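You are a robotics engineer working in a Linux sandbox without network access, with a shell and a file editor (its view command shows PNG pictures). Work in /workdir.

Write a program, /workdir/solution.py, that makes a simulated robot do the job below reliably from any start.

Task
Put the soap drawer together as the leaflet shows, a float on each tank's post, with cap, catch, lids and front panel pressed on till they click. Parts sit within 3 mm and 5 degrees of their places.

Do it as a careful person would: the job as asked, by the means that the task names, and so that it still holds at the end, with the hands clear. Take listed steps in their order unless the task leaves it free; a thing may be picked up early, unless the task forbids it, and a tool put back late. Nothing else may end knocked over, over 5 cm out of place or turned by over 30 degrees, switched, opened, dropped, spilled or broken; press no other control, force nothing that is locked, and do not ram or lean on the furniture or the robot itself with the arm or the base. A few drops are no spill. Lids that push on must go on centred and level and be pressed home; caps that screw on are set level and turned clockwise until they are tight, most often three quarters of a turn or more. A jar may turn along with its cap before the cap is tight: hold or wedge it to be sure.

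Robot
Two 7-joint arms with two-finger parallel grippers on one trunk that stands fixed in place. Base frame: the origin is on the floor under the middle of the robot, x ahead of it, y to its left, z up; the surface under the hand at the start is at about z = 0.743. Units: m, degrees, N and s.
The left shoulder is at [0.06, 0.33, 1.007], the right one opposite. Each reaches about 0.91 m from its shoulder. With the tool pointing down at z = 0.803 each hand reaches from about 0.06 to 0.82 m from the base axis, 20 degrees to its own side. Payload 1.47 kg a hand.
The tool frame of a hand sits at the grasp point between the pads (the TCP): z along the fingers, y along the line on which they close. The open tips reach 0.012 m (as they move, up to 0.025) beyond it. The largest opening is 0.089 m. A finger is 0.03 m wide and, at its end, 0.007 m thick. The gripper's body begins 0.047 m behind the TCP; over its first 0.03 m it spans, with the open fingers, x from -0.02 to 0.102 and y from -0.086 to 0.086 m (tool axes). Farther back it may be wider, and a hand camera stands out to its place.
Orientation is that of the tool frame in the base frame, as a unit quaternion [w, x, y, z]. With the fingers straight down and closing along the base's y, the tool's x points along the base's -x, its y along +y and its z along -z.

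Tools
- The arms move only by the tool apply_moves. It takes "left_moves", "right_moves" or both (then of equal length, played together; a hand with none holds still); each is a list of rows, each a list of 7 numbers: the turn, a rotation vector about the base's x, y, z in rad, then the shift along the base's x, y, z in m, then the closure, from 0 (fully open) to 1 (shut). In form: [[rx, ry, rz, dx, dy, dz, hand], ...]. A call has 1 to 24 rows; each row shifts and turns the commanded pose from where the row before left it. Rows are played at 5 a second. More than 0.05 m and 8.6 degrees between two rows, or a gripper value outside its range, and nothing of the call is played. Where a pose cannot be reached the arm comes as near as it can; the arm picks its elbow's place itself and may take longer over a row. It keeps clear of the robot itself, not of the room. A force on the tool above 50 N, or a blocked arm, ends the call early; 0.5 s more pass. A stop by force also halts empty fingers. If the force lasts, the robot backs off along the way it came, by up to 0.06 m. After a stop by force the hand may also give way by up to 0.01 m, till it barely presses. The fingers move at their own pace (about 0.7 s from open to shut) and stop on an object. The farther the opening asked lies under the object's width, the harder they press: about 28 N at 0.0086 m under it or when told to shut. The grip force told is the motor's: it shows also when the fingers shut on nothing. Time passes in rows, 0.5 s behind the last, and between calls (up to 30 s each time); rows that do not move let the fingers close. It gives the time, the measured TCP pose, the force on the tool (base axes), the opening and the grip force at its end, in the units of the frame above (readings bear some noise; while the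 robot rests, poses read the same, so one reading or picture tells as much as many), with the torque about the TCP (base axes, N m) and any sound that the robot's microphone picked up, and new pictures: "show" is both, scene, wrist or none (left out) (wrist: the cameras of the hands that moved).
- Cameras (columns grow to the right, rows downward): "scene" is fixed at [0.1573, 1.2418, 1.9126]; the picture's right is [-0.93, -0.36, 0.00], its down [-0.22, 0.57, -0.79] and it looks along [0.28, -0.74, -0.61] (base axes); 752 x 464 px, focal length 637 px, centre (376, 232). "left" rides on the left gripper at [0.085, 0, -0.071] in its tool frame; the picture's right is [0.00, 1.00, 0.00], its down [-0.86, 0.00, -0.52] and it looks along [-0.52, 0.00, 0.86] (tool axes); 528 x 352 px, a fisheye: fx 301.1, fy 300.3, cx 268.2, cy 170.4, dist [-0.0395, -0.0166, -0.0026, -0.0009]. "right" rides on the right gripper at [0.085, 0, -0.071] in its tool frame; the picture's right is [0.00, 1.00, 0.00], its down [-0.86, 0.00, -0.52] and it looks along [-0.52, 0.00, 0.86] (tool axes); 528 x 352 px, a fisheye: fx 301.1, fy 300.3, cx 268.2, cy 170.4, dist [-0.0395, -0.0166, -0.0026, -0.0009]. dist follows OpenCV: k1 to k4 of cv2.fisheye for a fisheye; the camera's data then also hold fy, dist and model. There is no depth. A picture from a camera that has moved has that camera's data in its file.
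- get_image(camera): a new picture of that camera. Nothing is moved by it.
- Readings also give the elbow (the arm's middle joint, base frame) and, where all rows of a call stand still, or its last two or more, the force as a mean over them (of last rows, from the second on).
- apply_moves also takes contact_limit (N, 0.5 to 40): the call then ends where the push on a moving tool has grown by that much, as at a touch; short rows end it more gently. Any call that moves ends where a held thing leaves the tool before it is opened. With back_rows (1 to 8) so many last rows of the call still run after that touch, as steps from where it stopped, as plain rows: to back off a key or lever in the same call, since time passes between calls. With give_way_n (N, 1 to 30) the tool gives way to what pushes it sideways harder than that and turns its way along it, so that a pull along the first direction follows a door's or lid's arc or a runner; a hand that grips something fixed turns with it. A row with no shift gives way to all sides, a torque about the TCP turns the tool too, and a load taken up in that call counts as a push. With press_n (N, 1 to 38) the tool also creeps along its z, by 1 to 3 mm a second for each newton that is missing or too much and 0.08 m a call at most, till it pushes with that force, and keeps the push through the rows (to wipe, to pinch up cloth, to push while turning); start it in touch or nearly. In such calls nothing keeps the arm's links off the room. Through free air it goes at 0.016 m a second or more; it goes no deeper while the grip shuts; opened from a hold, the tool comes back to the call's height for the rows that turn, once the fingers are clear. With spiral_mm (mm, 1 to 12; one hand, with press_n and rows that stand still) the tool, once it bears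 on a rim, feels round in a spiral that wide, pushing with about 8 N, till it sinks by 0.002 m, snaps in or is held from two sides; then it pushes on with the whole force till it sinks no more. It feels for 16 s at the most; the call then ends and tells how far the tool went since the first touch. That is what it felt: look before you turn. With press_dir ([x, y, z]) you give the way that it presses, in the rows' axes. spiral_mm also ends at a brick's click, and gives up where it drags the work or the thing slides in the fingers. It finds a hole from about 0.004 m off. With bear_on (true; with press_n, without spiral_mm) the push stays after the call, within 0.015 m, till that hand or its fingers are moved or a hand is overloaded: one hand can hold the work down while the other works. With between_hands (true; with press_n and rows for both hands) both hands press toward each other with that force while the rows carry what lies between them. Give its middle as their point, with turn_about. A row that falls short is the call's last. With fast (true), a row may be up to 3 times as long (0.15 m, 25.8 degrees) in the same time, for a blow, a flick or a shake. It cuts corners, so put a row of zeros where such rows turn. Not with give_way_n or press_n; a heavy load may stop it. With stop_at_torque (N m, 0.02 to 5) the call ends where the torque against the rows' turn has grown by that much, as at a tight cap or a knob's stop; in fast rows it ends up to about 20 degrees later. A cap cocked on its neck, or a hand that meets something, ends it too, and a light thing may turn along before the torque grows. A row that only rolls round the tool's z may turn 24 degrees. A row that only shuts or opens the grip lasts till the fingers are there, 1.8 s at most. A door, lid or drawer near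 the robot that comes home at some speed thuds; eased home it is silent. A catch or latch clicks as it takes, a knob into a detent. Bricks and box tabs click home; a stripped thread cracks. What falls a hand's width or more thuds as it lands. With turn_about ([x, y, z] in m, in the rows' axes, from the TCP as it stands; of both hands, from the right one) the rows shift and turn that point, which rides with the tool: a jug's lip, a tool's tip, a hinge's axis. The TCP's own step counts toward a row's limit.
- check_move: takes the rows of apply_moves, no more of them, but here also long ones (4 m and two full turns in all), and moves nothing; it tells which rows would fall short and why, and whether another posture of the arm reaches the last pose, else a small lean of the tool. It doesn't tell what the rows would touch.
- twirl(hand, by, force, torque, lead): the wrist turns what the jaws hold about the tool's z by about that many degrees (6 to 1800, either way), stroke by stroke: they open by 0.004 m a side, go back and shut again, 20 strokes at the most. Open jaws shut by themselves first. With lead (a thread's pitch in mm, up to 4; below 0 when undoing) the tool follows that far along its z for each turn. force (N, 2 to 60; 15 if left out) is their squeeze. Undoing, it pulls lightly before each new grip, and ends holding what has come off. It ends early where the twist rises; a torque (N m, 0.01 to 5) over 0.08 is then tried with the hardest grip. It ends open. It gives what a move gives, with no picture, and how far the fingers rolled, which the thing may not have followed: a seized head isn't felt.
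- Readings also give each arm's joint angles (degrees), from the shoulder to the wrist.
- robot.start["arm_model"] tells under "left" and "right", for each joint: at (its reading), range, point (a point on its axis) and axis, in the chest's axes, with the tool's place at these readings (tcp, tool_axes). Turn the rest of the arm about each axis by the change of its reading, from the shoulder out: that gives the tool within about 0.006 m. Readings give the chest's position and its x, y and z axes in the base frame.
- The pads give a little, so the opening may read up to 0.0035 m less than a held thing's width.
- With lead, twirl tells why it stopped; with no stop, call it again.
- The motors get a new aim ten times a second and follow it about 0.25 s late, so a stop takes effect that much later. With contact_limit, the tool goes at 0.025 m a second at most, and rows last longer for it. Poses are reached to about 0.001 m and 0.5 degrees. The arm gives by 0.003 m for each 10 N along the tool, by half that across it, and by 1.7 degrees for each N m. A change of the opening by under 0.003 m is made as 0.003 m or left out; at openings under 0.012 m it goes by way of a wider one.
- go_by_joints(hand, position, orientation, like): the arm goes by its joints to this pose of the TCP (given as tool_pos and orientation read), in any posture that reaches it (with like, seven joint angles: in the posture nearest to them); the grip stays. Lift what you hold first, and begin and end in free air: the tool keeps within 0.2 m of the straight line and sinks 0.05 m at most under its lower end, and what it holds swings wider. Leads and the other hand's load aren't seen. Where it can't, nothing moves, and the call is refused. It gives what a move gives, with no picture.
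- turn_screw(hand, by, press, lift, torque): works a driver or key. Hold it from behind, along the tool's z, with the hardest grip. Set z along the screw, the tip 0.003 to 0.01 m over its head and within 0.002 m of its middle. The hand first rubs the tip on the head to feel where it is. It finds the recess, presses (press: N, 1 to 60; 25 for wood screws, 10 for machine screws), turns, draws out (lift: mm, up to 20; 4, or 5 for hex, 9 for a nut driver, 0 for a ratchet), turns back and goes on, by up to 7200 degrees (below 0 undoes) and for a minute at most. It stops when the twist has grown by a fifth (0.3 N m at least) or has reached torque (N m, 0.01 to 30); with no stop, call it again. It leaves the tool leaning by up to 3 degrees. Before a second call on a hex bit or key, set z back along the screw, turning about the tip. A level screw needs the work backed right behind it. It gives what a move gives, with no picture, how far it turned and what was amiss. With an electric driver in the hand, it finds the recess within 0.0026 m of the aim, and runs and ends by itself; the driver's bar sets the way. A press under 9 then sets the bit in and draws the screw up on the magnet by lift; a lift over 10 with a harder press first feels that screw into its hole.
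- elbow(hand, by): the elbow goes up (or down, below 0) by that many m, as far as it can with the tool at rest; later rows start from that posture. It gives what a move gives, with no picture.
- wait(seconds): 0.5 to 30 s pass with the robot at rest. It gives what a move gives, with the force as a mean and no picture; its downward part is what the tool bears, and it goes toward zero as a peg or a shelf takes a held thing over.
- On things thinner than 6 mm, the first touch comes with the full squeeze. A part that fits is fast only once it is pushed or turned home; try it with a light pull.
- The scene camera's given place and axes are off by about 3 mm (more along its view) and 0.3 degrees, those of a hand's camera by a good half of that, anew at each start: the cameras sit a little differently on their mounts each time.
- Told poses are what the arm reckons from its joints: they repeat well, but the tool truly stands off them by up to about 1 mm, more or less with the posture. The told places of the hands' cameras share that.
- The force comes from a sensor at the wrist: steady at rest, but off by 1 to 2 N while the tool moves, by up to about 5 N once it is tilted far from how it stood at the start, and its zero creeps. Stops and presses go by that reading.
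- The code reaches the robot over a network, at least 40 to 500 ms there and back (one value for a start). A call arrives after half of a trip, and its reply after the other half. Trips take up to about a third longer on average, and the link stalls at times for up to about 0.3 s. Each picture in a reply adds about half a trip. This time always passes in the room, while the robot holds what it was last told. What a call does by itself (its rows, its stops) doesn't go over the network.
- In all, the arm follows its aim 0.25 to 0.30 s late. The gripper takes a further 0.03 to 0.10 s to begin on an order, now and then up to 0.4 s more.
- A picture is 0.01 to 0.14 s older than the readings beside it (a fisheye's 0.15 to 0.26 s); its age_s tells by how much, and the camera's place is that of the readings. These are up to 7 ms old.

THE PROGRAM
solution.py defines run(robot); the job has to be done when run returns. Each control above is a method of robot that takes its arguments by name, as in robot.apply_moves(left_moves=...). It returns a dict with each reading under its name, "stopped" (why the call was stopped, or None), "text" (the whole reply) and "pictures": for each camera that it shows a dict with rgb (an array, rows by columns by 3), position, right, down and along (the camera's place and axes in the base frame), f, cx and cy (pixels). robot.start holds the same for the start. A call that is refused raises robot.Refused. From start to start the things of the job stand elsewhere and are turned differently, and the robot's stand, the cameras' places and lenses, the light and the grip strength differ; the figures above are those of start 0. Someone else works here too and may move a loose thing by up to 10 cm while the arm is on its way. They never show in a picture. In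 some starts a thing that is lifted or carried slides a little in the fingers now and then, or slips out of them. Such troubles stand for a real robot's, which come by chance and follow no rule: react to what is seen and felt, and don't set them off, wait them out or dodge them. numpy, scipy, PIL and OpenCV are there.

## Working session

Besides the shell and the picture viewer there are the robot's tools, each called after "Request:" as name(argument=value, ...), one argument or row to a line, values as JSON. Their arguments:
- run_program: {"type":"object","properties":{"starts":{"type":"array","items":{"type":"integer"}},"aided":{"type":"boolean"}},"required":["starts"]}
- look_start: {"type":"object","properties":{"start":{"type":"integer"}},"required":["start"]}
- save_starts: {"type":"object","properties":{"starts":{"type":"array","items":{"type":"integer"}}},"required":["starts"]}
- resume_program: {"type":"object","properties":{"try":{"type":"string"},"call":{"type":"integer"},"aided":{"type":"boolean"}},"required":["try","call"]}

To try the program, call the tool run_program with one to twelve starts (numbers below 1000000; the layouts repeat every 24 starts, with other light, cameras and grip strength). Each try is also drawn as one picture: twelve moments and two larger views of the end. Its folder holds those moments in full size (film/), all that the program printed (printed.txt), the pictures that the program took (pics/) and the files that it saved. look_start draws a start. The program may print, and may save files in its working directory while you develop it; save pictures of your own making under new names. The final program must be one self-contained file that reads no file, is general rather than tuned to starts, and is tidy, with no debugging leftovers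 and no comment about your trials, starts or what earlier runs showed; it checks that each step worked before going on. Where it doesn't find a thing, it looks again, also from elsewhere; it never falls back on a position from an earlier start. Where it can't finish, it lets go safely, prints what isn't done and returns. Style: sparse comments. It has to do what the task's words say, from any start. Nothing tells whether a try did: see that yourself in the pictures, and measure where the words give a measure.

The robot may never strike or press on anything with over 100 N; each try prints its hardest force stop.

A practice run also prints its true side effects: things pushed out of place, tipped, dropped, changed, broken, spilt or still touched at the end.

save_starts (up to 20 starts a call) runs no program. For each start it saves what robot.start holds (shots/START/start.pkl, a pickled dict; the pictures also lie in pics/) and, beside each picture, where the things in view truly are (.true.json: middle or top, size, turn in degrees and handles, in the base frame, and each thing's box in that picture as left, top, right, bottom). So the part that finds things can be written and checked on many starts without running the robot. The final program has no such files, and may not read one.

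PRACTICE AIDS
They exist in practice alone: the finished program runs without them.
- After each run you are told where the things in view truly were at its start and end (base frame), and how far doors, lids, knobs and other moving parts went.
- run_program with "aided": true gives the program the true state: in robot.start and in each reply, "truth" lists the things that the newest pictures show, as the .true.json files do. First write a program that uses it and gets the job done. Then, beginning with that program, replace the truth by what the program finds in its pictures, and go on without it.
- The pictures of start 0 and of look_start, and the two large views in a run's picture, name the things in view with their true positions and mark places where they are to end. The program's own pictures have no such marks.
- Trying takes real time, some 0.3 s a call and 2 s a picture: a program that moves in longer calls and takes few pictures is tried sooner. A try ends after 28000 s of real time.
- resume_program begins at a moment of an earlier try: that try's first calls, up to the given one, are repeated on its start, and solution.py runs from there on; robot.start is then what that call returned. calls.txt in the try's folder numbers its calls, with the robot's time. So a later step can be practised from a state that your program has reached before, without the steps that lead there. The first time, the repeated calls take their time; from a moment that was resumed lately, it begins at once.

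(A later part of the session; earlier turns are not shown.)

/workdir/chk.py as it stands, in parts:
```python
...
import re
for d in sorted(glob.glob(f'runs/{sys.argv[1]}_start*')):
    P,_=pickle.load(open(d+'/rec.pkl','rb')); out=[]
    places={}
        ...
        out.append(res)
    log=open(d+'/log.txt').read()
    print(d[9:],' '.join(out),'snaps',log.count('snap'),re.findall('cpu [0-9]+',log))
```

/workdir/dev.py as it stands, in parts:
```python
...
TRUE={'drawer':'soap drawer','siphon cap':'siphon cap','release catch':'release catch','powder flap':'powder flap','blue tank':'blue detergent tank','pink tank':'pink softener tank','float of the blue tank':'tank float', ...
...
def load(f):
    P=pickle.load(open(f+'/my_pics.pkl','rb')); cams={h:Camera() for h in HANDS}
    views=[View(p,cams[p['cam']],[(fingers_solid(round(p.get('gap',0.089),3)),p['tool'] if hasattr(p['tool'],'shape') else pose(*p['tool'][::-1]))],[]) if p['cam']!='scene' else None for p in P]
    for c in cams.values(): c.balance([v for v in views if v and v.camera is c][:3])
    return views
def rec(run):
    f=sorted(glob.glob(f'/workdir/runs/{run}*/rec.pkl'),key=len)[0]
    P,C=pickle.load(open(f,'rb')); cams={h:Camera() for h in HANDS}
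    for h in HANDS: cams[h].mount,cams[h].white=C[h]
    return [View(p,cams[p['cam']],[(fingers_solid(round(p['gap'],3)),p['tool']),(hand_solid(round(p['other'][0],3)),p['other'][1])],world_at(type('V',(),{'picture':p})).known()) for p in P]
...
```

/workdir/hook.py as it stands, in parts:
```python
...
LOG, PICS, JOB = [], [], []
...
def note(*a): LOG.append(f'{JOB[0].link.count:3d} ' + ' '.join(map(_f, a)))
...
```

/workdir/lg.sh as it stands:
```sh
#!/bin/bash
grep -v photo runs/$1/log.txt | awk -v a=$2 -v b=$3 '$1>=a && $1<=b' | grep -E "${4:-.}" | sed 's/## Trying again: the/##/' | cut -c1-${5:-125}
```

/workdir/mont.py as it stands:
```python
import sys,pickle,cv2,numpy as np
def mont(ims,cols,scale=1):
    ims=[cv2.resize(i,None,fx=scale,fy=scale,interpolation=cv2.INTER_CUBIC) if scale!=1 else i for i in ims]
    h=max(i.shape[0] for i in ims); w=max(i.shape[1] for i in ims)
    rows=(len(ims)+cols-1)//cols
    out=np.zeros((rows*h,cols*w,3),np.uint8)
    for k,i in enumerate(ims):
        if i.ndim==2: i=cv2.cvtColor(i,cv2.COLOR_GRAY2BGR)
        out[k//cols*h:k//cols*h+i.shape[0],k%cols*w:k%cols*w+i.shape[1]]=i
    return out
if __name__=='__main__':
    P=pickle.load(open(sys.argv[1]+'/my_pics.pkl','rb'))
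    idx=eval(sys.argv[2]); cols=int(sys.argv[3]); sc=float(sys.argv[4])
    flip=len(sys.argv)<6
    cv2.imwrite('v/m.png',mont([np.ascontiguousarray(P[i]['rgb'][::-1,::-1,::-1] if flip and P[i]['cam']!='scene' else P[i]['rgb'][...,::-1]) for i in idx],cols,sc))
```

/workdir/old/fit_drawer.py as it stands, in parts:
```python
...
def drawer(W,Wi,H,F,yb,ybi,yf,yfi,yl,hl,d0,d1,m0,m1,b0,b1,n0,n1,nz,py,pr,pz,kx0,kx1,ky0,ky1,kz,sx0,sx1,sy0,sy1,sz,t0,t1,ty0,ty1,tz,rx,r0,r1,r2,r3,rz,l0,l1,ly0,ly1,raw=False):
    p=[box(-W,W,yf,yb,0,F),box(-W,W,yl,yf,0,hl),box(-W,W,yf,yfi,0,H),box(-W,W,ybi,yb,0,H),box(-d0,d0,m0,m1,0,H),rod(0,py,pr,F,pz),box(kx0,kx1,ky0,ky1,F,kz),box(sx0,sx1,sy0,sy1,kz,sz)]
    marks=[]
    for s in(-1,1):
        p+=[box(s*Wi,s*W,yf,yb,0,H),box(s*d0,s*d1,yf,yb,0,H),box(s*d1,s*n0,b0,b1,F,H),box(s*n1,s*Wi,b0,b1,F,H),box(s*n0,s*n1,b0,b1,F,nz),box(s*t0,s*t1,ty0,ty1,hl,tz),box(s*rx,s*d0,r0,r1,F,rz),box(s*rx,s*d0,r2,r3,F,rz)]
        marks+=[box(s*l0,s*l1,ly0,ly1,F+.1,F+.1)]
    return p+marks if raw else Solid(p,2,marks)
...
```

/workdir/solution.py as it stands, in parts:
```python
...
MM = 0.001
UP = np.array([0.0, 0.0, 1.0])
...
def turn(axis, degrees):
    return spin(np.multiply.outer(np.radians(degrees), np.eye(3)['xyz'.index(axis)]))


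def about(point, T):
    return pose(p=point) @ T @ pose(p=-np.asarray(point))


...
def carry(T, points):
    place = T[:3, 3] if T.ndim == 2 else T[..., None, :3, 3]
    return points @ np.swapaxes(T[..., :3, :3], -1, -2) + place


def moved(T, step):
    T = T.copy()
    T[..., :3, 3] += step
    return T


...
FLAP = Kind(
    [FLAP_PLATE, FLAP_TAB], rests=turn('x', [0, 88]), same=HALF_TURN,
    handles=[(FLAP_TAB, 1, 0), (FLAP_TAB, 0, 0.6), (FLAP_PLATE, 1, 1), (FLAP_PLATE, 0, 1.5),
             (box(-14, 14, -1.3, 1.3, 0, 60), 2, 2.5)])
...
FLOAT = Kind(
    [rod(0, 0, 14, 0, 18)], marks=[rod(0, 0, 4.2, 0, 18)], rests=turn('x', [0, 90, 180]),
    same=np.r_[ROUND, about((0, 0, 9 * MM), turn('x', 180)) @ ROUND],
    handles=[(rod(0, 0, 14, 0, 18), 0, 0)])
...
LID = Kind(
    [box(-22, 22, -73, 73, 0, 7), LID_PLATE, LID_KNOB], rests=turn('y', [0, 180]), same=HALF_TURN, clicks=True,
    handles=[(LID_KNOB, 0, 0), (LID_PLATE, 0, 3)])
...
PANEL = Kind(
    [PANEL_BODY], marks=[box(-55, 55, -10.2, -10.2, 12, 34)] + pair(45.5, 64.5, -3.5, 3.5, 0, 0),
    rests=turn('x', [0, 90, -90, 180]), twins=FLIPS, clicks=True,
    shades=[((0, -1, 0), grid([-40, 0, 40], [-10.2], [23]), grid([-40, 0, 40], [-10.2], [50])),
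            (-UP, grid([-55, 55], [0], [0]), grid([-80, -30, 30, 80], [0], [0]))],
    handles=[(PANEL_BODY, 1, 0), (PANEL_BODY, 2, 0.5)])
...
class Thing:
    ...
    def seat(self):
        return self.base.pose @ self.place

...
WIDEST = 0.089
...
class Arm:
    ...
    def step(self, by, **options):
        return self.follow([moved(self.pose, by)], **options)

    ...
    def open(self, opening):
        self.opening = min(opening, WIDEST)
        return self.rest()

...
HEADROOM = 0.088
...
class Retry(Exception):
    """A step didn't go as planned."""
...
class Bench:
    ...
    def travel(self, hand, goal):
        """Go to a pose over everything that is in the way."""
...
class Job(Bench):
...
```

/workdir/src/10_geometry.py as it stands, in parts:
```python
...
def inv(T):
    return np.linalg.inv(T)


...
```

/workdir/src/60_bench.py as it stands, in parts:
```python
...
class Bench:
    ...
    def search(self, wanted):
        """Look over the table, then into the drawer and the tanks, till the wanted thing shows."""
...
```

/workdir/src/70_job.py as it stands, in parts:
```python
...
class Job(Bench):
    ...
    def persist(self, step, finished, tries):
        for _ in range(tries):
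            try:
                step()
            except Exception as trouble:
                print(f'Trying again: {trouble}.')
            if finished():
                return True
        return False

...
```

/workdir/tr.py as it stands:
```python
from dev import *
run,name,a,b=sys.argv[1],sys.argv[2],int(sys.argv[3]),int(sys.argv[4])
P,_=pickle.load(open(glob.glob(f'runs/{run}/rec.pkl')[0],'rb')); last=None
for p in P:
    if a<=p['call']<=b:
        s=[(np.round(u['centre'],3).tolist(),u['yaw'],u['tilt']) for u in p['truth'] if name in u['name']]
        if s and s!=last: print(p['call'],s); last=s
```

View /workdir/runs/018_start1007/film.png

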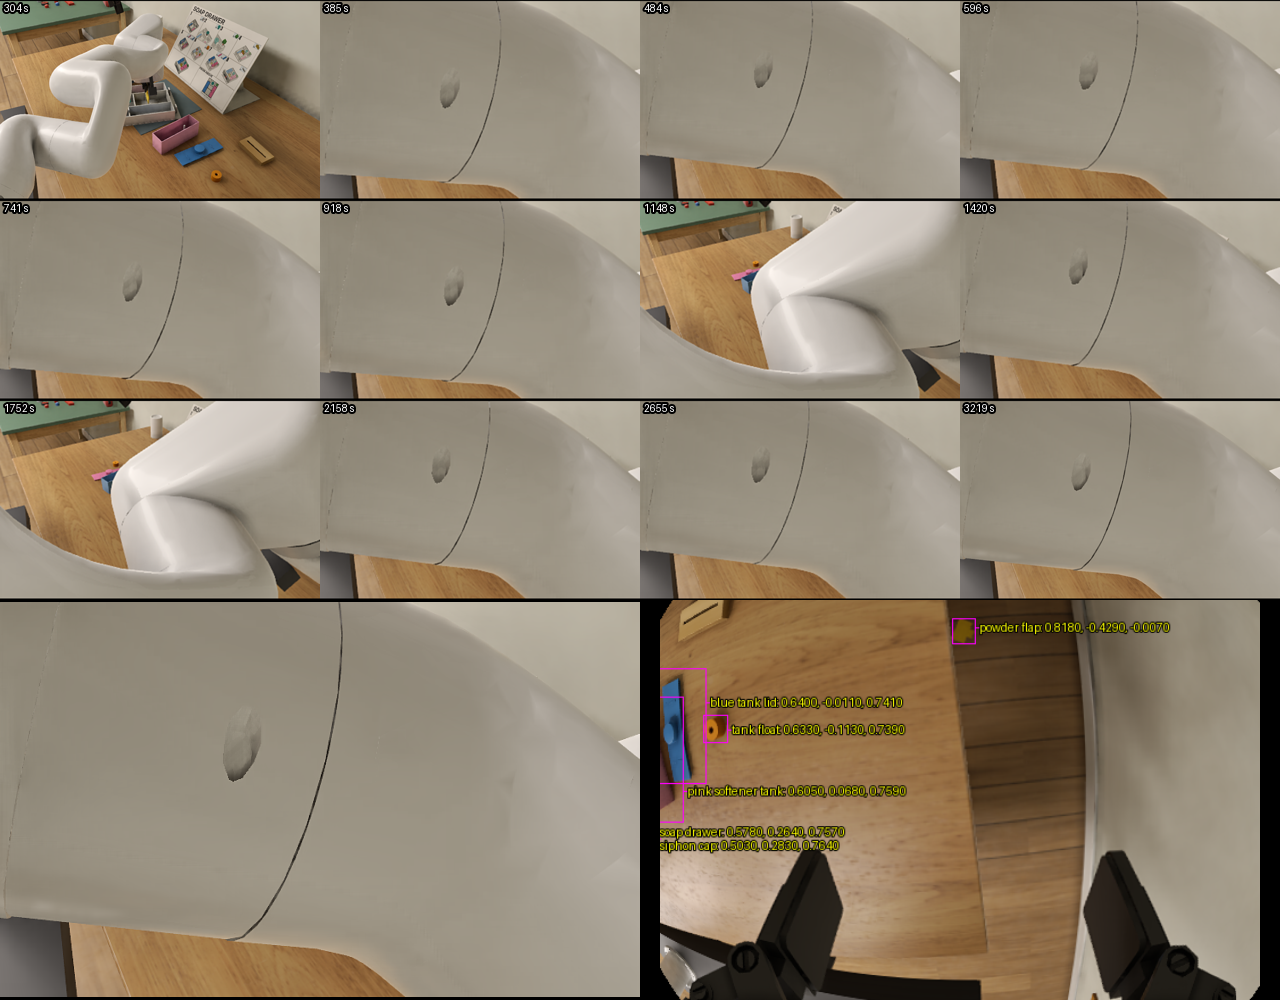

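```bash
cd /workdir && cat > hook_in.py <<'E'

print = lambda *a: note('##', *a)
_line_up, DROPPED = Job.line_up, set()
def line_up(self, thing, place, doubt):
    rng = self.__dict__.setdefault('rng', np.random.default_rng(int(self.link.robot.start['pictures']['left']['rgb'].sum())))
    chosen = self.__dict__.setdefault('chosen', [rng.choice(['release catch', 'powder flap', 'powder flap', 'siphon cap']), rng.choice(['float of the blue tank', 'float of the pink tank'])])
    if thing.name not in DROPPED and thing.name in chosen:
        DROPPED.add(thing.name); arm = self.arms[self.holder]
        hover = moved(thing.base.pose @ place @ self.grip.tools, (self.table + HEADROOM - 0.01 - thing.seat[2, 3]) * UP)
        if thing.kind is FLOAT: aim = carry(thing.base.pose, np.array([rng.uniform(-5, 5), rng.choice([57, 12, 57, -55]), 0]) * MM) if rng.random() < 0.75 else carry(self.drawer.pose, np.array([-65, 90, 0]) * MM)
        elif thing.kind is FLAP: aim = carry(self.drawer.pose, np.array([rng.uniform(-8, 8), rng.uniform(-40, 10), 0]) * MM)
        else: aim = carry(self.drawer.pose, np.array([rng.choice([-65, 65]), rng.uniform(-60, 60), 0]) * MM)
        begin = about(hover[:3, 3], turn('z', rng.uniform(-15, 15))) @ hover
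        self.travel(arm.hand, moved(begin, (aim - thing.seat[:3, 3]) * [1, 1, 0]))
        self.load = self.holder = thing.pose = None
        arm.open(WIDEST)
        thing.fumbles = FUMBLES
        raise Retry(f'DROP {thing.name}')
    return _line_up(self, thing, place, doubt)
_advance = Job.advance
def advance(self, thing):
    if thing.kind in (LID, PANEL): thing.mounted = True; return
    return _advance(self, thing)
_persist = Job.persist
def persist(self, step, finished, tries):
    def logged():
        try: step()
        except Retry: raise
        except Exception: note('CRASH', traceback.format_exc()[-500:]); raise
    return _persist(self, logged, lambda: finished() or sum('nowhere' in l for l in LOG) > 1, tries) and finished()
Job.line_up, Job.advance, Job.persist = line_up, advance, persist
FUMBLES = 3
E
cat src/[0-9]*.py hook.py hook_in.py > solution.py; python3 -c "import solution"
```

```text
(no output)
```

Request:
run_program(
  starts=[73,74,75,76,77,78],
  aided=true,
)

```text
start 73: the program ran to its end; ended at 1179 s after 535 calls; force stops 0; side effects: none; picture: runs/019_start73/film.png
truly, at the start (base frame, m): soap drawer middle [0.644, 0.003, 0.772], turned -90.0 degrees; blue detergent tank middle [0.587, 0.177, 0.774], turned -92.0 degrees; tank float middle [0.715, 0.314, 0.754], turned 82.0 degrees; pink softener tank middle [0.55, -0.186, 0.774], turned -93.0 degrees; tank float middle [0.483, -0.388, 0.754], turned -120.0 degrees; powder flap middle [0.647, -0.418, 0.779], turned -107.0 degrees; blue tank lid middle [0.509, -0.286, 0.756], turned -99.0 degrees; pink tank lid middle [0.582, 0.261, 0.756], turned -97.0 degrees; siphon cap middle [0.744, -0.206, 0.763], turned -35.0 degrees; release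 catch middle [0.65, 0.326, 0.755], turned -95.0 degrees; drawer front panel middle [0.771, 0.262, 0.78], turned -94.0 degrees; slotted rest middle [0.645, -0.417, 0.753], turned -107.0 degrees
truly, at the end (base frame, m): soap drawer middle [0.635, 0.014, 0.772], turned -92.0 degrees; blue detergent tank middle [0.634, 0.079, 0.781], turned -92.0 degrees; tank float middle [0.664, 0.078, 0.765], turned 169.0 degrees; pink softener tank middle [0.629, -0.051, 0.781], turned -92.0 degrees; tank float middle [0.658, -0.052, 0.765], turned 13.0 degrees; powder flap middle [0.627, 0.014, 0.782], turned -92.0 degrees; blue tank lid middle [0.509, -0.286, 0.756], turned -99.0 degrees; pink tank lid middle [0.582, 0.261, 0.756], turned -97.0 degrees; siphon cap middle [0.712, 0.011, 0.778], turned 99.0 degrees; release catch middle [0.728, -0.059, 0.794], turned 89.0 degrees; drawer front panel middle [0.771, 0.262, 0.78], turned -94.0 degrees; slotted rest middle [0.645, -0.417, 0.753], turned -107.0 degrees; trinket dish middle [0.953, -0.56, 0.757], turned -106.0 degrees

start 74: the program ran to its end; ended at 1107 s after 482 calls; force stops 0; side effects: none; picture: runs/019_start74/film.png
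truly, at the start (base frame, m): soap drawer middle [0.683, -0.009, 0.763], turned 174.0 degrees; blue detergent tank middle [0.609, 0.18, 0.765], turned -93.0 degrees; tank float middle [0.665, 0.362, 0.745], turned 81.0 degrees; pink softener tank middle [0.677, -0.208, 0.765], turned -92.0 degrees; tank float middle [0.534, -0.251, 0.745], turned 63.0 degrees; powder flap middle [0.678, -0.376, 0.77], turned -81.0 degrees; blue tank lid middle [0.657, -0.277, 0.747], turned -88.0 degrees; pink tank lid middle [0.691, 0.296, 0.747], turned -97.0 degrees; siphon cap middle [0.781, -0.28, 0.762], turned 100.0 degrees; release catch middle [0.72, 0.412, 0.746], turned -93.0 degrees; drawer front panel middle [0.818, 0.317, 0.771], turned -93.0 degrees
truly, at the end (base frame, m): soap drawer middle [0.683, -0.007, 0.763], turned 174.0 degrees; blue detergent tank middle [0.748, -0.011, 0.772], turned 174.0 degrees; tank float middle [0.745, -0.04, 0.756], turned 166.0 degrees; pink softener tank middle [0.619, 0.003, 0.772], turned 174.0 degrees; tank float middle [0.615, -0.026, 0.756], turned -105.0 degrees; powder flap middle [0.685, 0.001, 0.773], turned -6.0 degrees; blue tank lid middle [0.657, -0.277, 0.747], turned -88.0 degrees; pink tank lid middle [0.691, 0.296, 0.747], turned -97.0 degrees; siphon cap middle [0.675, -0.084, 0.769], turned -7.0 degrees; release catch middle [0.604, -0.095, 0.785], turned -6.0 degrees; drawer front panel middle [0.818, 0.317, 0.771], turned -93.0 degrees; slotted rest middle [0.676, -0.376, 0.744], turned -82.0 degrees

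start 75: the program ran to its end; ended at 959 s after 400 calls; force stops 0; side effects: none; picture: runs/019_start75/film.png
truly, at the start (base frame, m): soap drawer middle [0.638, 0.035, 0.763], turned -95.0 degrees; blue detergent tank middle [0.591, 0.24, 0.765], turned 89.0 degrees; tank float middle [0.556, 0.39, 0.745], turned 63.0 degrees; pink softener tank middle [0.575, -0.162, 0.765], turned -99.0 degrees; tank float middle [0.518, -0.313, 0.745], turned 74.0 degrees; powder flap middle [0.604, -0.353, 0.77], turned -83.0 degrees; blue tank lid middle [0.669, -0.265, 0.747], turned -96.0 degrees; pink tank lid middle [0.564, 0.321, 0.747], turned -98.0 degrees; siphon cap middle [0.714, -0.165, 0.762], turned 91.0 degrees; release catch middle [0.721, 0.404, 0.746], turned -84.0 degrees; drawer front panel middle [0.771, 0.295, 0.771], turned -101.0 degrees; slotted rest middle [0.602, -0.353, 0.744], turned -83.0 degrees
truly, at the end (base frame, m): soap drawer middle [0.637, 0.036, 0.763], turned -95.0 degrees; blue detergent tank middle [0.641, 0.101, 0.772], turned -95.0 degrees; tank float middle [0.657, -0.03, 0.756], turned -12.0 degrees; pink softener tank middle [0.628, -0.028, 0.772], turned -95.0 degrees; tank float middle [0.669, 0.099, 0.756], turned -89.0 degrees; powder flap middle [0.629, 0.037, 0.773], turned 85.0 degrees; blue tank lid middle [0.669, -0.265, 0.747], turned -96.0 degrees; pink tank lid middle [0.564, 0.321, 0.747], turned -98.0 degrees; siphon cap middle [0.714, 0.029, 0.77], turned 14.0 degrees; release catch middle [0.726, -0.042, 0.786], turned -95.0 degrees; drawer front panel middle [0.771, 0.295, 0.771], turned -101.0 degrees; slotted rest middle [0.603, -0.353, 0.744], turned -84.0 degrees;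 trinket dish middle [0.931, -0.533, 0.748], turned -107.0 degrees

start 76: the program ran to its end; ended at 1089 s after 461 calls; force stops 0; side effects: none; picture: runs/019_start76/film.png
truly, at the start (base frame, m): soap drawer middle [0.609, -0.078, 0.767], turned -92.0 degrees; blue detergent tank middle [0.562, 0.116, 0.769], turned -73.0 degrees; tank float middle [0.622, 0.316, 0.749], turned 82.0 degrees; pink softener tank middle [0.611, -0.261, 0.769], turned -94.0 degrees; tank float middle [0.497, -0.439, 0.749], turned 118.0 degrees; powder flap middle [0.776, -0.427, 0.774], turned -68.0 degrees; blue tank lid middle [0.624, -0.366, 0.751], turned -94.0 degrees; pink tank lid middle [0.598, 0.208, 0.751], turned -85.0 degrees; siphon cap middle [0.739, -0.266, 0.766], turned 88.0 degrees; release catch middle [0.521, 0.341, 0.75], turned 29.0 degrees; drawer front panel middle [0.723, 0.233, 0.775], turned -80.0 degrees
truly, at the end (base frame, m): soap drawer middle [0.608, -0.081, 0.767], turned -93.0 degrees; blue detergent tank middle [0.608, -0.016, 0.776], turned -93.0 degrees; tank float middle [0.638, -0.017, 0.76], turned -1.0 degrees; pink softener tank middle [0.602, -0.146, 0.776], turned -93.0 degrees; tank float middle [0.63, -0.148, 0.76], turned 43.0 degrees; powder flap middle [0.6, -0.08, 0.777], turned -93.0 degrees; blue tank lid middle [0.624, -0.366, 0.751], turned -94.0 degrees; pink tank lid middle [0.598, 0.208, 0.751], turned -85.0 degrees; siphon cap middle [0.685, -0.085, 0.773], turned 147.0 degrees; release catch middle [0.7, -0.156, 0.789], turned 88.0 degrees; drawer front panel middle [0.723, 0.233, 0.775], turned -80.0 degrees; slotted rest middle [0.775, -0.428, 0.748], turned -68.0 degrees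; pillar candle middle [0.935, 0.478, 0.8], turned -76.0 degrees; trinket dish middle [0.964, -0.601, 0.752], turned -100.0 degrees

start 77: the program ran to its end; ended at 1147 s after 513 calls; force stops 0; side effects: none; picture: runs/019_start77/film.png
truly, at the start (base frame, m): soap drawer middle [0.639, 0.141, 0.774], turned -94.0 degrees; blue detergent tank middle [0.557, 0.325, 0.776], turned -107.0 degrees; tank float middle [0.563, 0.552, 0.756], turned 125.0 degrees; pink softener tank middle [0.581, -0.048, 0.776], turned -94.0 degrees; tank float middle [0.474, -0.248, 0.756], turned 103.0 degrees; powder flap middle [0.667, -0.256, 0.781], turned -103.0 degrees; blue tank lid middle [0.532, -0.123, 0.758], turned -90.0 degrees; pink tank lid middle [0.617, 0.419, 0.758], turned -88.0 degrees; siphon cap middle [0.672, -0.133, 0.766], turned 80.0 degrees; release catch middle [0.665, 0.476, 0.757], turned -97.0 degrees; drawer front panel middle [0.774, 0.416, 0.782], turned -95.0 degrees; slotted rest middle [0.665, -0.256, 0.755], turned -103.0 degrees
truly, at the end (base frame, m): soap drawer middle [0.638, 0.142, 0.774], turned -94.0 degrees; blue detergent tank middle [0.64, 0.208, 0.783], turned -94.0 degrees; pink softener tank middle [0.63, 0.078, 0.783], turned -94.0 degrees; tank float middle [0.66, 0.076, 0.767], turned 83.0 degrees; powder flap middle [0.63, 0.143, 0.784], turned 86.0 degrees; blue tank lid middle [0.532, -0.123, 0.758], turned -90.0 degrees; pink tank lid middle [0.617, 0.419, 0.758], turned -88.0 degrees; siphon cap middle [0.715, 0.137, 0.78], turned -178.0 degrees; release catch middle [0.728, 0.066, 0.796], turned -93.0 degrees; drawer front panel middle [0.774, 0.416, 0.782], turned -95.0 degrees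; slotted rest middle [0.667, -0.257, 0.755], turned -101.0 degrees; pillar candle middle [0.992, 0.665, 0.807], turned -79.0 degrees

start 78: the program ran to its end; ended at 879 s after 413 calls; force stops 0; side effects: none; picture: runs/019_start78/film.png
truly, at the start (base frame, m): soap drawer middle [0.598, -0.027, 0.767], turned -95.0 degrees; blue detergent tank middle [0.58, 0.165, 0.769], turned -87.0 degrees; tank float middle [0.658, 0.316, 0.749], turned 179.0 degrees; pink softener tank middle [0.505, -0.188, 0.769], turned -109.0 degrees; tank float middle [0.506, -0.381, 0.749], turned 65.0 degrees; powder flap middle [0.712, -0.363, 0.774], turned -128.0 degrees; blue tank lid middle [0.551, -0.317, 0.751], turned -89.0 degrees; pink tank lid middle [0.576, 0.245, 0.751], turned -93.0 degrees; siphon cap middle [0.734, -0.26, 0.759], turned -176.0 degrees; release catch middle [0.678, 0.372, 0.75], turned -105.0 degrees; drawer front panel middle [0.733, 0.268, 0.775], turned -89.0 degrees
truly, at the end (base frame, m): soap drawer middle [0.623, 0.018, 0.767], turned -92.0 degrees; blue detergent tank middle [0.623, 0.083, 0.776], turned -92.0 degrees; tank float middle [0.651, 0.083, 0.76], turned -47.0 degrees; pink softener tank middle [0.617, -0.046, 0.776], turned -92.0 degrees; tank float middle [0.647, -0.048, 0.76], turned 137.0 degrees; powder flap middle [0.615, 0.019, 0.777], turned -92.0 degrees; blue tank lid middle [0.551, -0.317, 0.751], turned -89.0 degrees; pink tank lid middle [0.576, 0.245, 0.751], turned -93.0 degrees; siphon cap middle [0.7, 0.015, 0.773], turned -75.0 degrees; release catch middle [0.715, -0.056, 0.789], turned -93.0 degrees; drawer front panel middle [0.733, 0.268, 0.775], turned -89.0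 degrees; slotted rest middle [0.711, -0.362, 0.748], turned -128.0 degrees; trinket dish middle [0.922, -0.572, 0.752], turned -104.0 degrees; pillar candle middle [0.967, 0.507, 0.8], turned -80.0 degrees
```

```bash
cd /workdir && cat > pours.py <<'E'
from dev import *
import re
for d in sorted(glob.glob(f'runs/{sys.argv[1]}_start*')):
    P,_=pickle.load(open(d+'/rec.pkl','rb')); print(d[5:]); name=None
    def where(c):
        for p in P:
            if p['call']>c+1 and 'drawer' in p['poses']:
                us=[u for u in p['truth'] or [] if u['name']==TRUE[name]]
                if name in p['poses'] and us:
                    u=min(us,key=lambda u:np.linalg.norm(p['poses'][name][:3,3]-u['centre']))
                    return f"-> {u['centre']} D{(carry(inv(p['poses']['drawer']),np.array(u['centre']))*1000).round().astype(int)} t{u['tilt']}"
    for l in open(d+'/log.txt'):
        l=l.rstrip().replace('Trying again: ','')
        if m:=re.search(r'(\d+) ## DROP (.*)',l): name=m[2]; print(l,where(int(m[1])))
        elif m:=re.search(r'(\d+) POUR',l): print(l,where(int(m[1])+5))
        elif re.search('##|CRASH|drag|thud',l): print(l[:150])
E
python3 pours.py 019; python3 chk.py 019 | cut -c1-90
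```

```text
019_start73
 35    > the held thing left the tool; the commanded pose is now the  thud
 35 ## the siphon cap slipped out of the fingers.
 86    > the held thing left the tool; the commanded pose is now the  thud
 86 ## the release catch slipped out of the fingers.
start73 0.1,-0.3,0 0.7,+0.5,0 0.4,-0.3,0 0.5,-0.3,0 0.7,-0.3,0 0.5,+1.2,0 0.7,+1.2,0 384.4
start74 0.5,-0.3,0 1.1,+0.5,0 1.2,-0.3,0 0.1,-0.3,0 0.3,-0.3,0 0.2,+1.2,0 0.6,+1.2,180 286
start75 0.4,+0.7,0 0.3,+1.5,0 0.5,-0.3,0 1.1,-0.3,0 0.6,-0.3,0 0.6,+1.2,0 1.1,+1.2,180 368
start76 0.2,-0.3,0 0.3,+0.5,0 0.7,-0.3,0 0.3,-0.3,0 0.2,-0.3,0 0.8,+1.2,180 1.2,+1.2,0 351
start77 0.2,-0.3,0 0.8,+0.5,0 0.6,-0.3,0 1.2,-0.3,0 1.1,-0.3,0 0.3,+1.2,0 0.6,+1.2,180 345
start78 0.1,-0.3,0 0.6,+0.5,0 0.8,-0.3,0 0.3,-0.3,0 0.9,-0.3,0 1.3,+1.2,0 0.6,+1.2,0 405.7Traceback (most recent call last):
  File "/workdir/pours.py", line 14, in <module>
    if m:=re.search(r'(\d+) ## DROP (.*)',l): name=m[2]; print(l,where(int(m[1])))
                                                                 ~~~~~^^^^^^^^^^^
  File "/workdir/pours.py", line 8, in where
    us=[u for u in p['truth'] or [] if u['name']==TRUE[name]]
                                                  ~~~~^^^^^^
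KeyError: 'float of the pink tank.'
```

```bash
cd /workdir && sed -i 's/DROP (\.\*)/DROP ([^.]*)/' pours.py && python3 pours.py 019
```

```text
019_start73
 35    > the held thing left the tool; the commanded pose is now the  thud
 35 ## the siphon cap slipped out of the fingers.
 86    > the held thing left the tool; the commanded pose is now the  thud
 86 ## the release catch slipped out of the fingers.
245 ## DROP float of the pink tank. -> [0.64, -0.061, 0.765] D[70 -3 17] t0
287 POUR pink tank 7.30 left 60.00 [0.0 29.0 44.5] [411.1 131.6 852.8] -> [0.388, -0.007, 0.758] D[  18 -255   10] t0
302 ## the left hand did not get through.
340 ## the float of the pink tank is not where it was seen.
365 drag [-8.0 0 0]
378 ## the float of the pink tank is not where it was seen.
417 POUR pink tank 7.40 left 52.50 [0.0 -24.5 45.9] [402.9 48.8 858.2] -> [0.358, 0.258, 0.759] D[-239 -290   11] t90
535 ## Not sure: the blue lid sits in its place, but no click was heard.
535 ## Not sure: the pink lid sits in its place, but no click was heard.
535 ## Not sure: the front panel sits in its place, but no click was heard.
019_start74
 88 ## DROP powder flap. -> [0.691, 0.031, 0.762] D[ -4 -40  21] t113
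109 POUR drawer 7.77 left 45.00 [38.5 -36.5 34.6] [490.3 262.9 865.8] -> [0.563, 0.288, 0.738] D[ 150 -283   -3] t88
275 ## DROP float of the pink tank. -> [0.625, 0.063, 0.756] D[ 65 -63  15] t0
324 ## the float of the pink tank is not where it was.
401 POUR pink tank 7.39 left 45.00 [0.0 -4.3 44.9] [452.9 185.3 846.2] -> [0.511, 0.233, 0.745] D[ 196 -220    5] t180
482 ## Not sure: the blue lid sits in its place, but no click was heard.
482 ## Not sure: the pink lid sits in its place, but no click was heard.
482 ## Not sure: the front panel sits in its place, but no click was heard.
019_start75
 91 ## DROP powder flap. -> [0.627, 0.037, 0.746] D[  0 -10   5] t88
111 POUR drawer 8.74 right 45.00 [-38.5 -36.5 34.6] [428.0 -32.1 869.1] -> [0.436, -0.046, 0.739] D[ 100 -194   -1] t88
253 ## DROP float of the blue tank. -> [0.576, 0.101, 0.756] D[-60 -67  16] t0
291 POUR blue tank 7.36 right 45.00 [0.0 -4.3 44.9] [482.0 -207.9 848.5] -> [0.518, -0.313, 0.745] D[358 -88   6] t0
400 ## Not sure: the blue lid sits in its place, but no click was heard.
400 ## Not sure: the pink lid sits in its place, but no click was heard.
400 ## Not sure: the front panel sits in its place, but no click was heard.
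019_start76
 62 ## DROP release catch. -> [0.581, -0.132, 0.757] D[ 55 -25  13] t0
 88 POUR drawer 9.52 left 45.00 [38.5 19.0 36.9] [429.7 329.1 868.1] -> [0.491, 0.339, 0.752] D[-415 -132    9] t90
245 ## the pink tank is not where it was.
255 ## the fingers missed the pink tank.
297 ## DROP float of the blue tank. -> [0.612, -0.023, 0.76] D[-58   2  16] t0
354 POUR blue tank 7.41 left 45.00 [0.0 -14.0 42.1] [373.6 1.0 852.1] -> [0.412, 0.069, 0.749] D[-140 -202    5] t180
461 ## Not sure: the blue lid sits in its place, but no click was heard.
461 ## Not sure: the pink lid sits in its place, but no click was heard.
461 ## Not sure: the front panel sits in its place, but no click was heard.
019_start77
 38 ## DROP siphon cap. -> [0.598, 0.211, 0.78] D[-66 -45  28] t0
 60 POUR drawer 7.94 right 45.00 [-38.5 -36.5 34.6] [550.3 -310.8 873.5] -> [0.605, 0.212, 0.78] D[-68 -38  28] t0
 68 ## the fingers met something at the drawer.
206 ## the blue tank did not go in.
300 ## DROP float of the pink tank. -> [0.637, 0.078, 0.767] D[64  4 16] t0
332 ## the pink tank slipped out of the fingers.
384 drag [-27.7 16.0 0]
384 ## the fingers cannot get at the float of the pink tank.
422 POUR pink tank 7.36 left 45.00 [0.0 -4.3 44.9] [400.0 127.3 856.3] -> [0.402, 0.053, 0.756] D[ 104 -229    5] t180
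513 ## Not sure: the blue lid sits in its place, but no click was heard.
513 ## Not sure: the pink lid sits in its place, but no click was heard.
513 ## Not sure: the front panel sits in its place, but no click was heard.
019_start78
 51 ## DROP siphon cap. -> [0.623, -0.095, 0.766] D[65 31 22] t75
 73 POUR drawer 12.54 right 45.00 [-91.5 -16.5 34.6] [398.0 -249.1 868.3] -> [0.515, -0.247, 0.759] D[270 -93  15] t75
203 ## the blue tank is not where it was.
263 ## DROP float of the blue tank. -> [0.674, 0.078, 0.76] D[-63  48  16] t0
301 POUR blue tank 7.29 left 60.00 [0.0 29.0 44.5] [403.6 249.6 848.7] -> [0.423, 0.364, 0.749] D[-338 -214    5] t0
317    >  thud
413 ## Not sure: the blue lid sits in its place, but no click was heard.
413 ## Not sure: the pink lid sits in its place, but no click was heard.
413 ## Not sure: the front panel sits in its place, but no click was heard.
```

```bash
cd /workdir && R='PLAN|POUR|##|>|gap|load|sink|spiral|drag|tips|met|behind'; ./lg.sh 019_start73 285 345 "$R" 120; python3 tr.py 019_start73 'softener' 280 345; echo; ./lg.sh 019_start77 180 206 "$R|TRUTH" 120;  ./lg.sh 019_start77 318 333 "$R" 120; echo; ./lg.sh 019_start78 300 325 "$R" 120; python3 tr.py 019_start78 'soap' 0 500;  python3 tr.py 019_start78 'detergent' 290 335; ./lg.sh 019_start74 295 345 "$R" 120
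```

```text
287 POUR pink tank 7.30 left 60.00 [0.0 29.0 44.5] [411.1 131.6 852.8]
302 ## left hand did not get through.
309 PLAN pink tank 0.26 right seat  tilts 1 0 w 49.00
311 behind pink tank 0.98 115 0.84 0.06
317 gap 48.80 49.00 [0.1 -0.4 0.4]
321 load 1 0.97 106 0.97 104 90 [0.2 0.1]  [-0.1 -0.2 -0.3 0.1 -0.8 0] [-0.6 -0.2 -0.3 0.1 -0.7 0]
326 sink [-0.5 0.2 36.1] [-0.6 -0.4 -0.1]
327 spiral [-4.7 0.4 -1.3] [4.5 2.1 7.2]
329 sink [-7.5 -1.9 -1.1] [0.0 0.2 1.7]
340 ## float of the pink tank is not where it was seen.
282 [([0.387, -0.002, 0.863], -91.0, 0)]
307 [([0.388, -0.003, 0.774], -91.0, 0)]
321 [([0.64, -0.058, 0.863], -91.0, 1)]
333 [([0.634, -0.059, 0.781], -92.0, 0)]

180 load 1 0.55 9 0.57 10 88 [0.4 0.3]  [-0.2 0.2 0.2 0 0.1 0] [-0.4 0.2 0.3 -0.1 0.1 0]
183 load 2 0.38 -58 0.41 -50 243 [0.4 0.2]  [0.2 -0.2 0.2 0.1 0.1 0] [-2.4 -0.1 0.3 0.1 0.1 0]
184 TRUTH rel [50.3 -3.5 -0.6] drawer [-0.3 -0.2 1.1] yaw 0 tilt 0
187 load 1 0.55 10 0.54 8 88 [0.5 0.3]  [0.0 0.1 0.2 0 0 0] [0.4 0.2 0.3 0 -0.1 0]
190 load 2 0.38 -47 0.41 -43 243 [0.5 0.2]  [-0.3 -0.3 -0.3 0 0 0] [-2.9 -0.2 -0.1 0.1 -0.2 0.1]
191 TRUTH rel [49.6 -2.7 0.3] drawer [-0.3 -0.5 1.1] yaw 0 tilt 0
194 load 1 0.57 8 0.60 6 89 [0.4 0.3]  [-0.2 -0.2 0.1 0 0 0] [-2.1 -0.2 0.3 0 -0.2 0.1]
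197 load 2 0.40 -40 0.44 -31 243 [0.2 0.2]  [0.0 -0.3 -0.3 0 0.2 0] [-31.8 -0.3 -0.6 0.1 -0.2 0]
198 TRUTH rel [50.0 -2.6 -0.6] drawer [-0.3 -0.2 1.0] yaw 1 tilt 0
201 load 1 0.53 4 0.52 3 90 [0.3 0.3]  [-0.2 0.2 -0.1 0 -0.5 0] [-4.9 0.3 -0.2 0 -0.6 0]
206 ## blue tank did not go in.
324 behind pink tank 0.91 111 0.37 0.77
330 gap 48.70 49.00 [0.4 0 0]
332    > the held thing left the tool; the commanded pose is now the  
332 ## pink tank slipped out of the fingers.

301 POUR blue tank 7.29 left 60.00 [0.0 29.0 44.5] [403.6 249.6 848.7]
305 behind blue tank 0.97 153 1.86 0.05
311 gap 49.60 49.00 [0.0 0.3 0]
317    >  thud
322 load 1 0.80 31 0.97 90 84 [0.4 0.3] SLID [-0.5 -0.6 0.3 -0.6 -0.6 0.2] [-6.1 0.9 6.9 0.1 3.0 0.2]
2 [([0.598, -0.027, 0.767], -95.0, 0)]
91 [([0.599, -0.026, 0.853], -95.0, 1)]
100 [([0.624, 0.017, 0.767], -93.0, 0)]
168 [([0.623, 0.018, 0.767], -92.0, 0)]
296 [([0.622, 0.018, 0.767], -92.0, 0)]
352 [([0.623, 0.018, 0.767], -92.0, 0)]
296 [([0.365, -0.002, 0.86], -92.0, 0)]
305 [([0.368, -0.003, 0.769], -93.0, 0)]
322 [([0.362, -0.003, 0.852], -92.0, 1)]
330 [([0.366, -0.004, 0.769], -93.0, 0)]
320 PLAN float of the pink tank 1.56 left seat  tilts 0 0 w 28.00
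324 behind float of the pink tank 0.00 68 2.84 0.00
324 ## float of the pink tank is not where it was.
```

```bash
cd /workdir && ls && cat build.sh final.sh && wc src/*.py
```

```text
build.sh
chk.py
colstat.py
dev.py
dimfit.py
drops.py
ed.py
exp_survey.py
final.sh
fl.py
hook.py
hook_drop.py
hook_in.py
hook_resume.py
layouts.py
lg.sh
mont.py
old
pics
pours.py
pp.py
rb.sh
runs
shots
slips.py
solution.py
src
start0
t1007.py
t_drop.py
t_find.py
t_lie.py
t_lie2.py
t_obs.py
t_one.py
t_plan.py
t_plan1.py
t_pour.py
t_shade.py
t_survey.py
t_twin.py
tr.py
v
xlib.py
#!/bin/bash
cd /workdir; cat src/[0-9]*.py hook.py > solution.py; python3 -c "import solution"; date
#!/bin/bash
cd /workdir; cat src/[0-9]*.py | grep -v '^ *note(' > solution.py; python3 -c "import solution"; grep -c note solution.py; wc -l solution.py; md5sum solution.py; date
   203    956   7664 src/10_geometry.py
   137   1024   7295 src/20_parts.py
   177    899   7334 src/30_arm.py
   400   2850  22836 src/40_vision.py
   311   2245  18168 src/50_plan.py
   323   1838  16516 src/60_bench.py
   416   2371  22151 src/70_job.py
  1967  12183 101964 total
```

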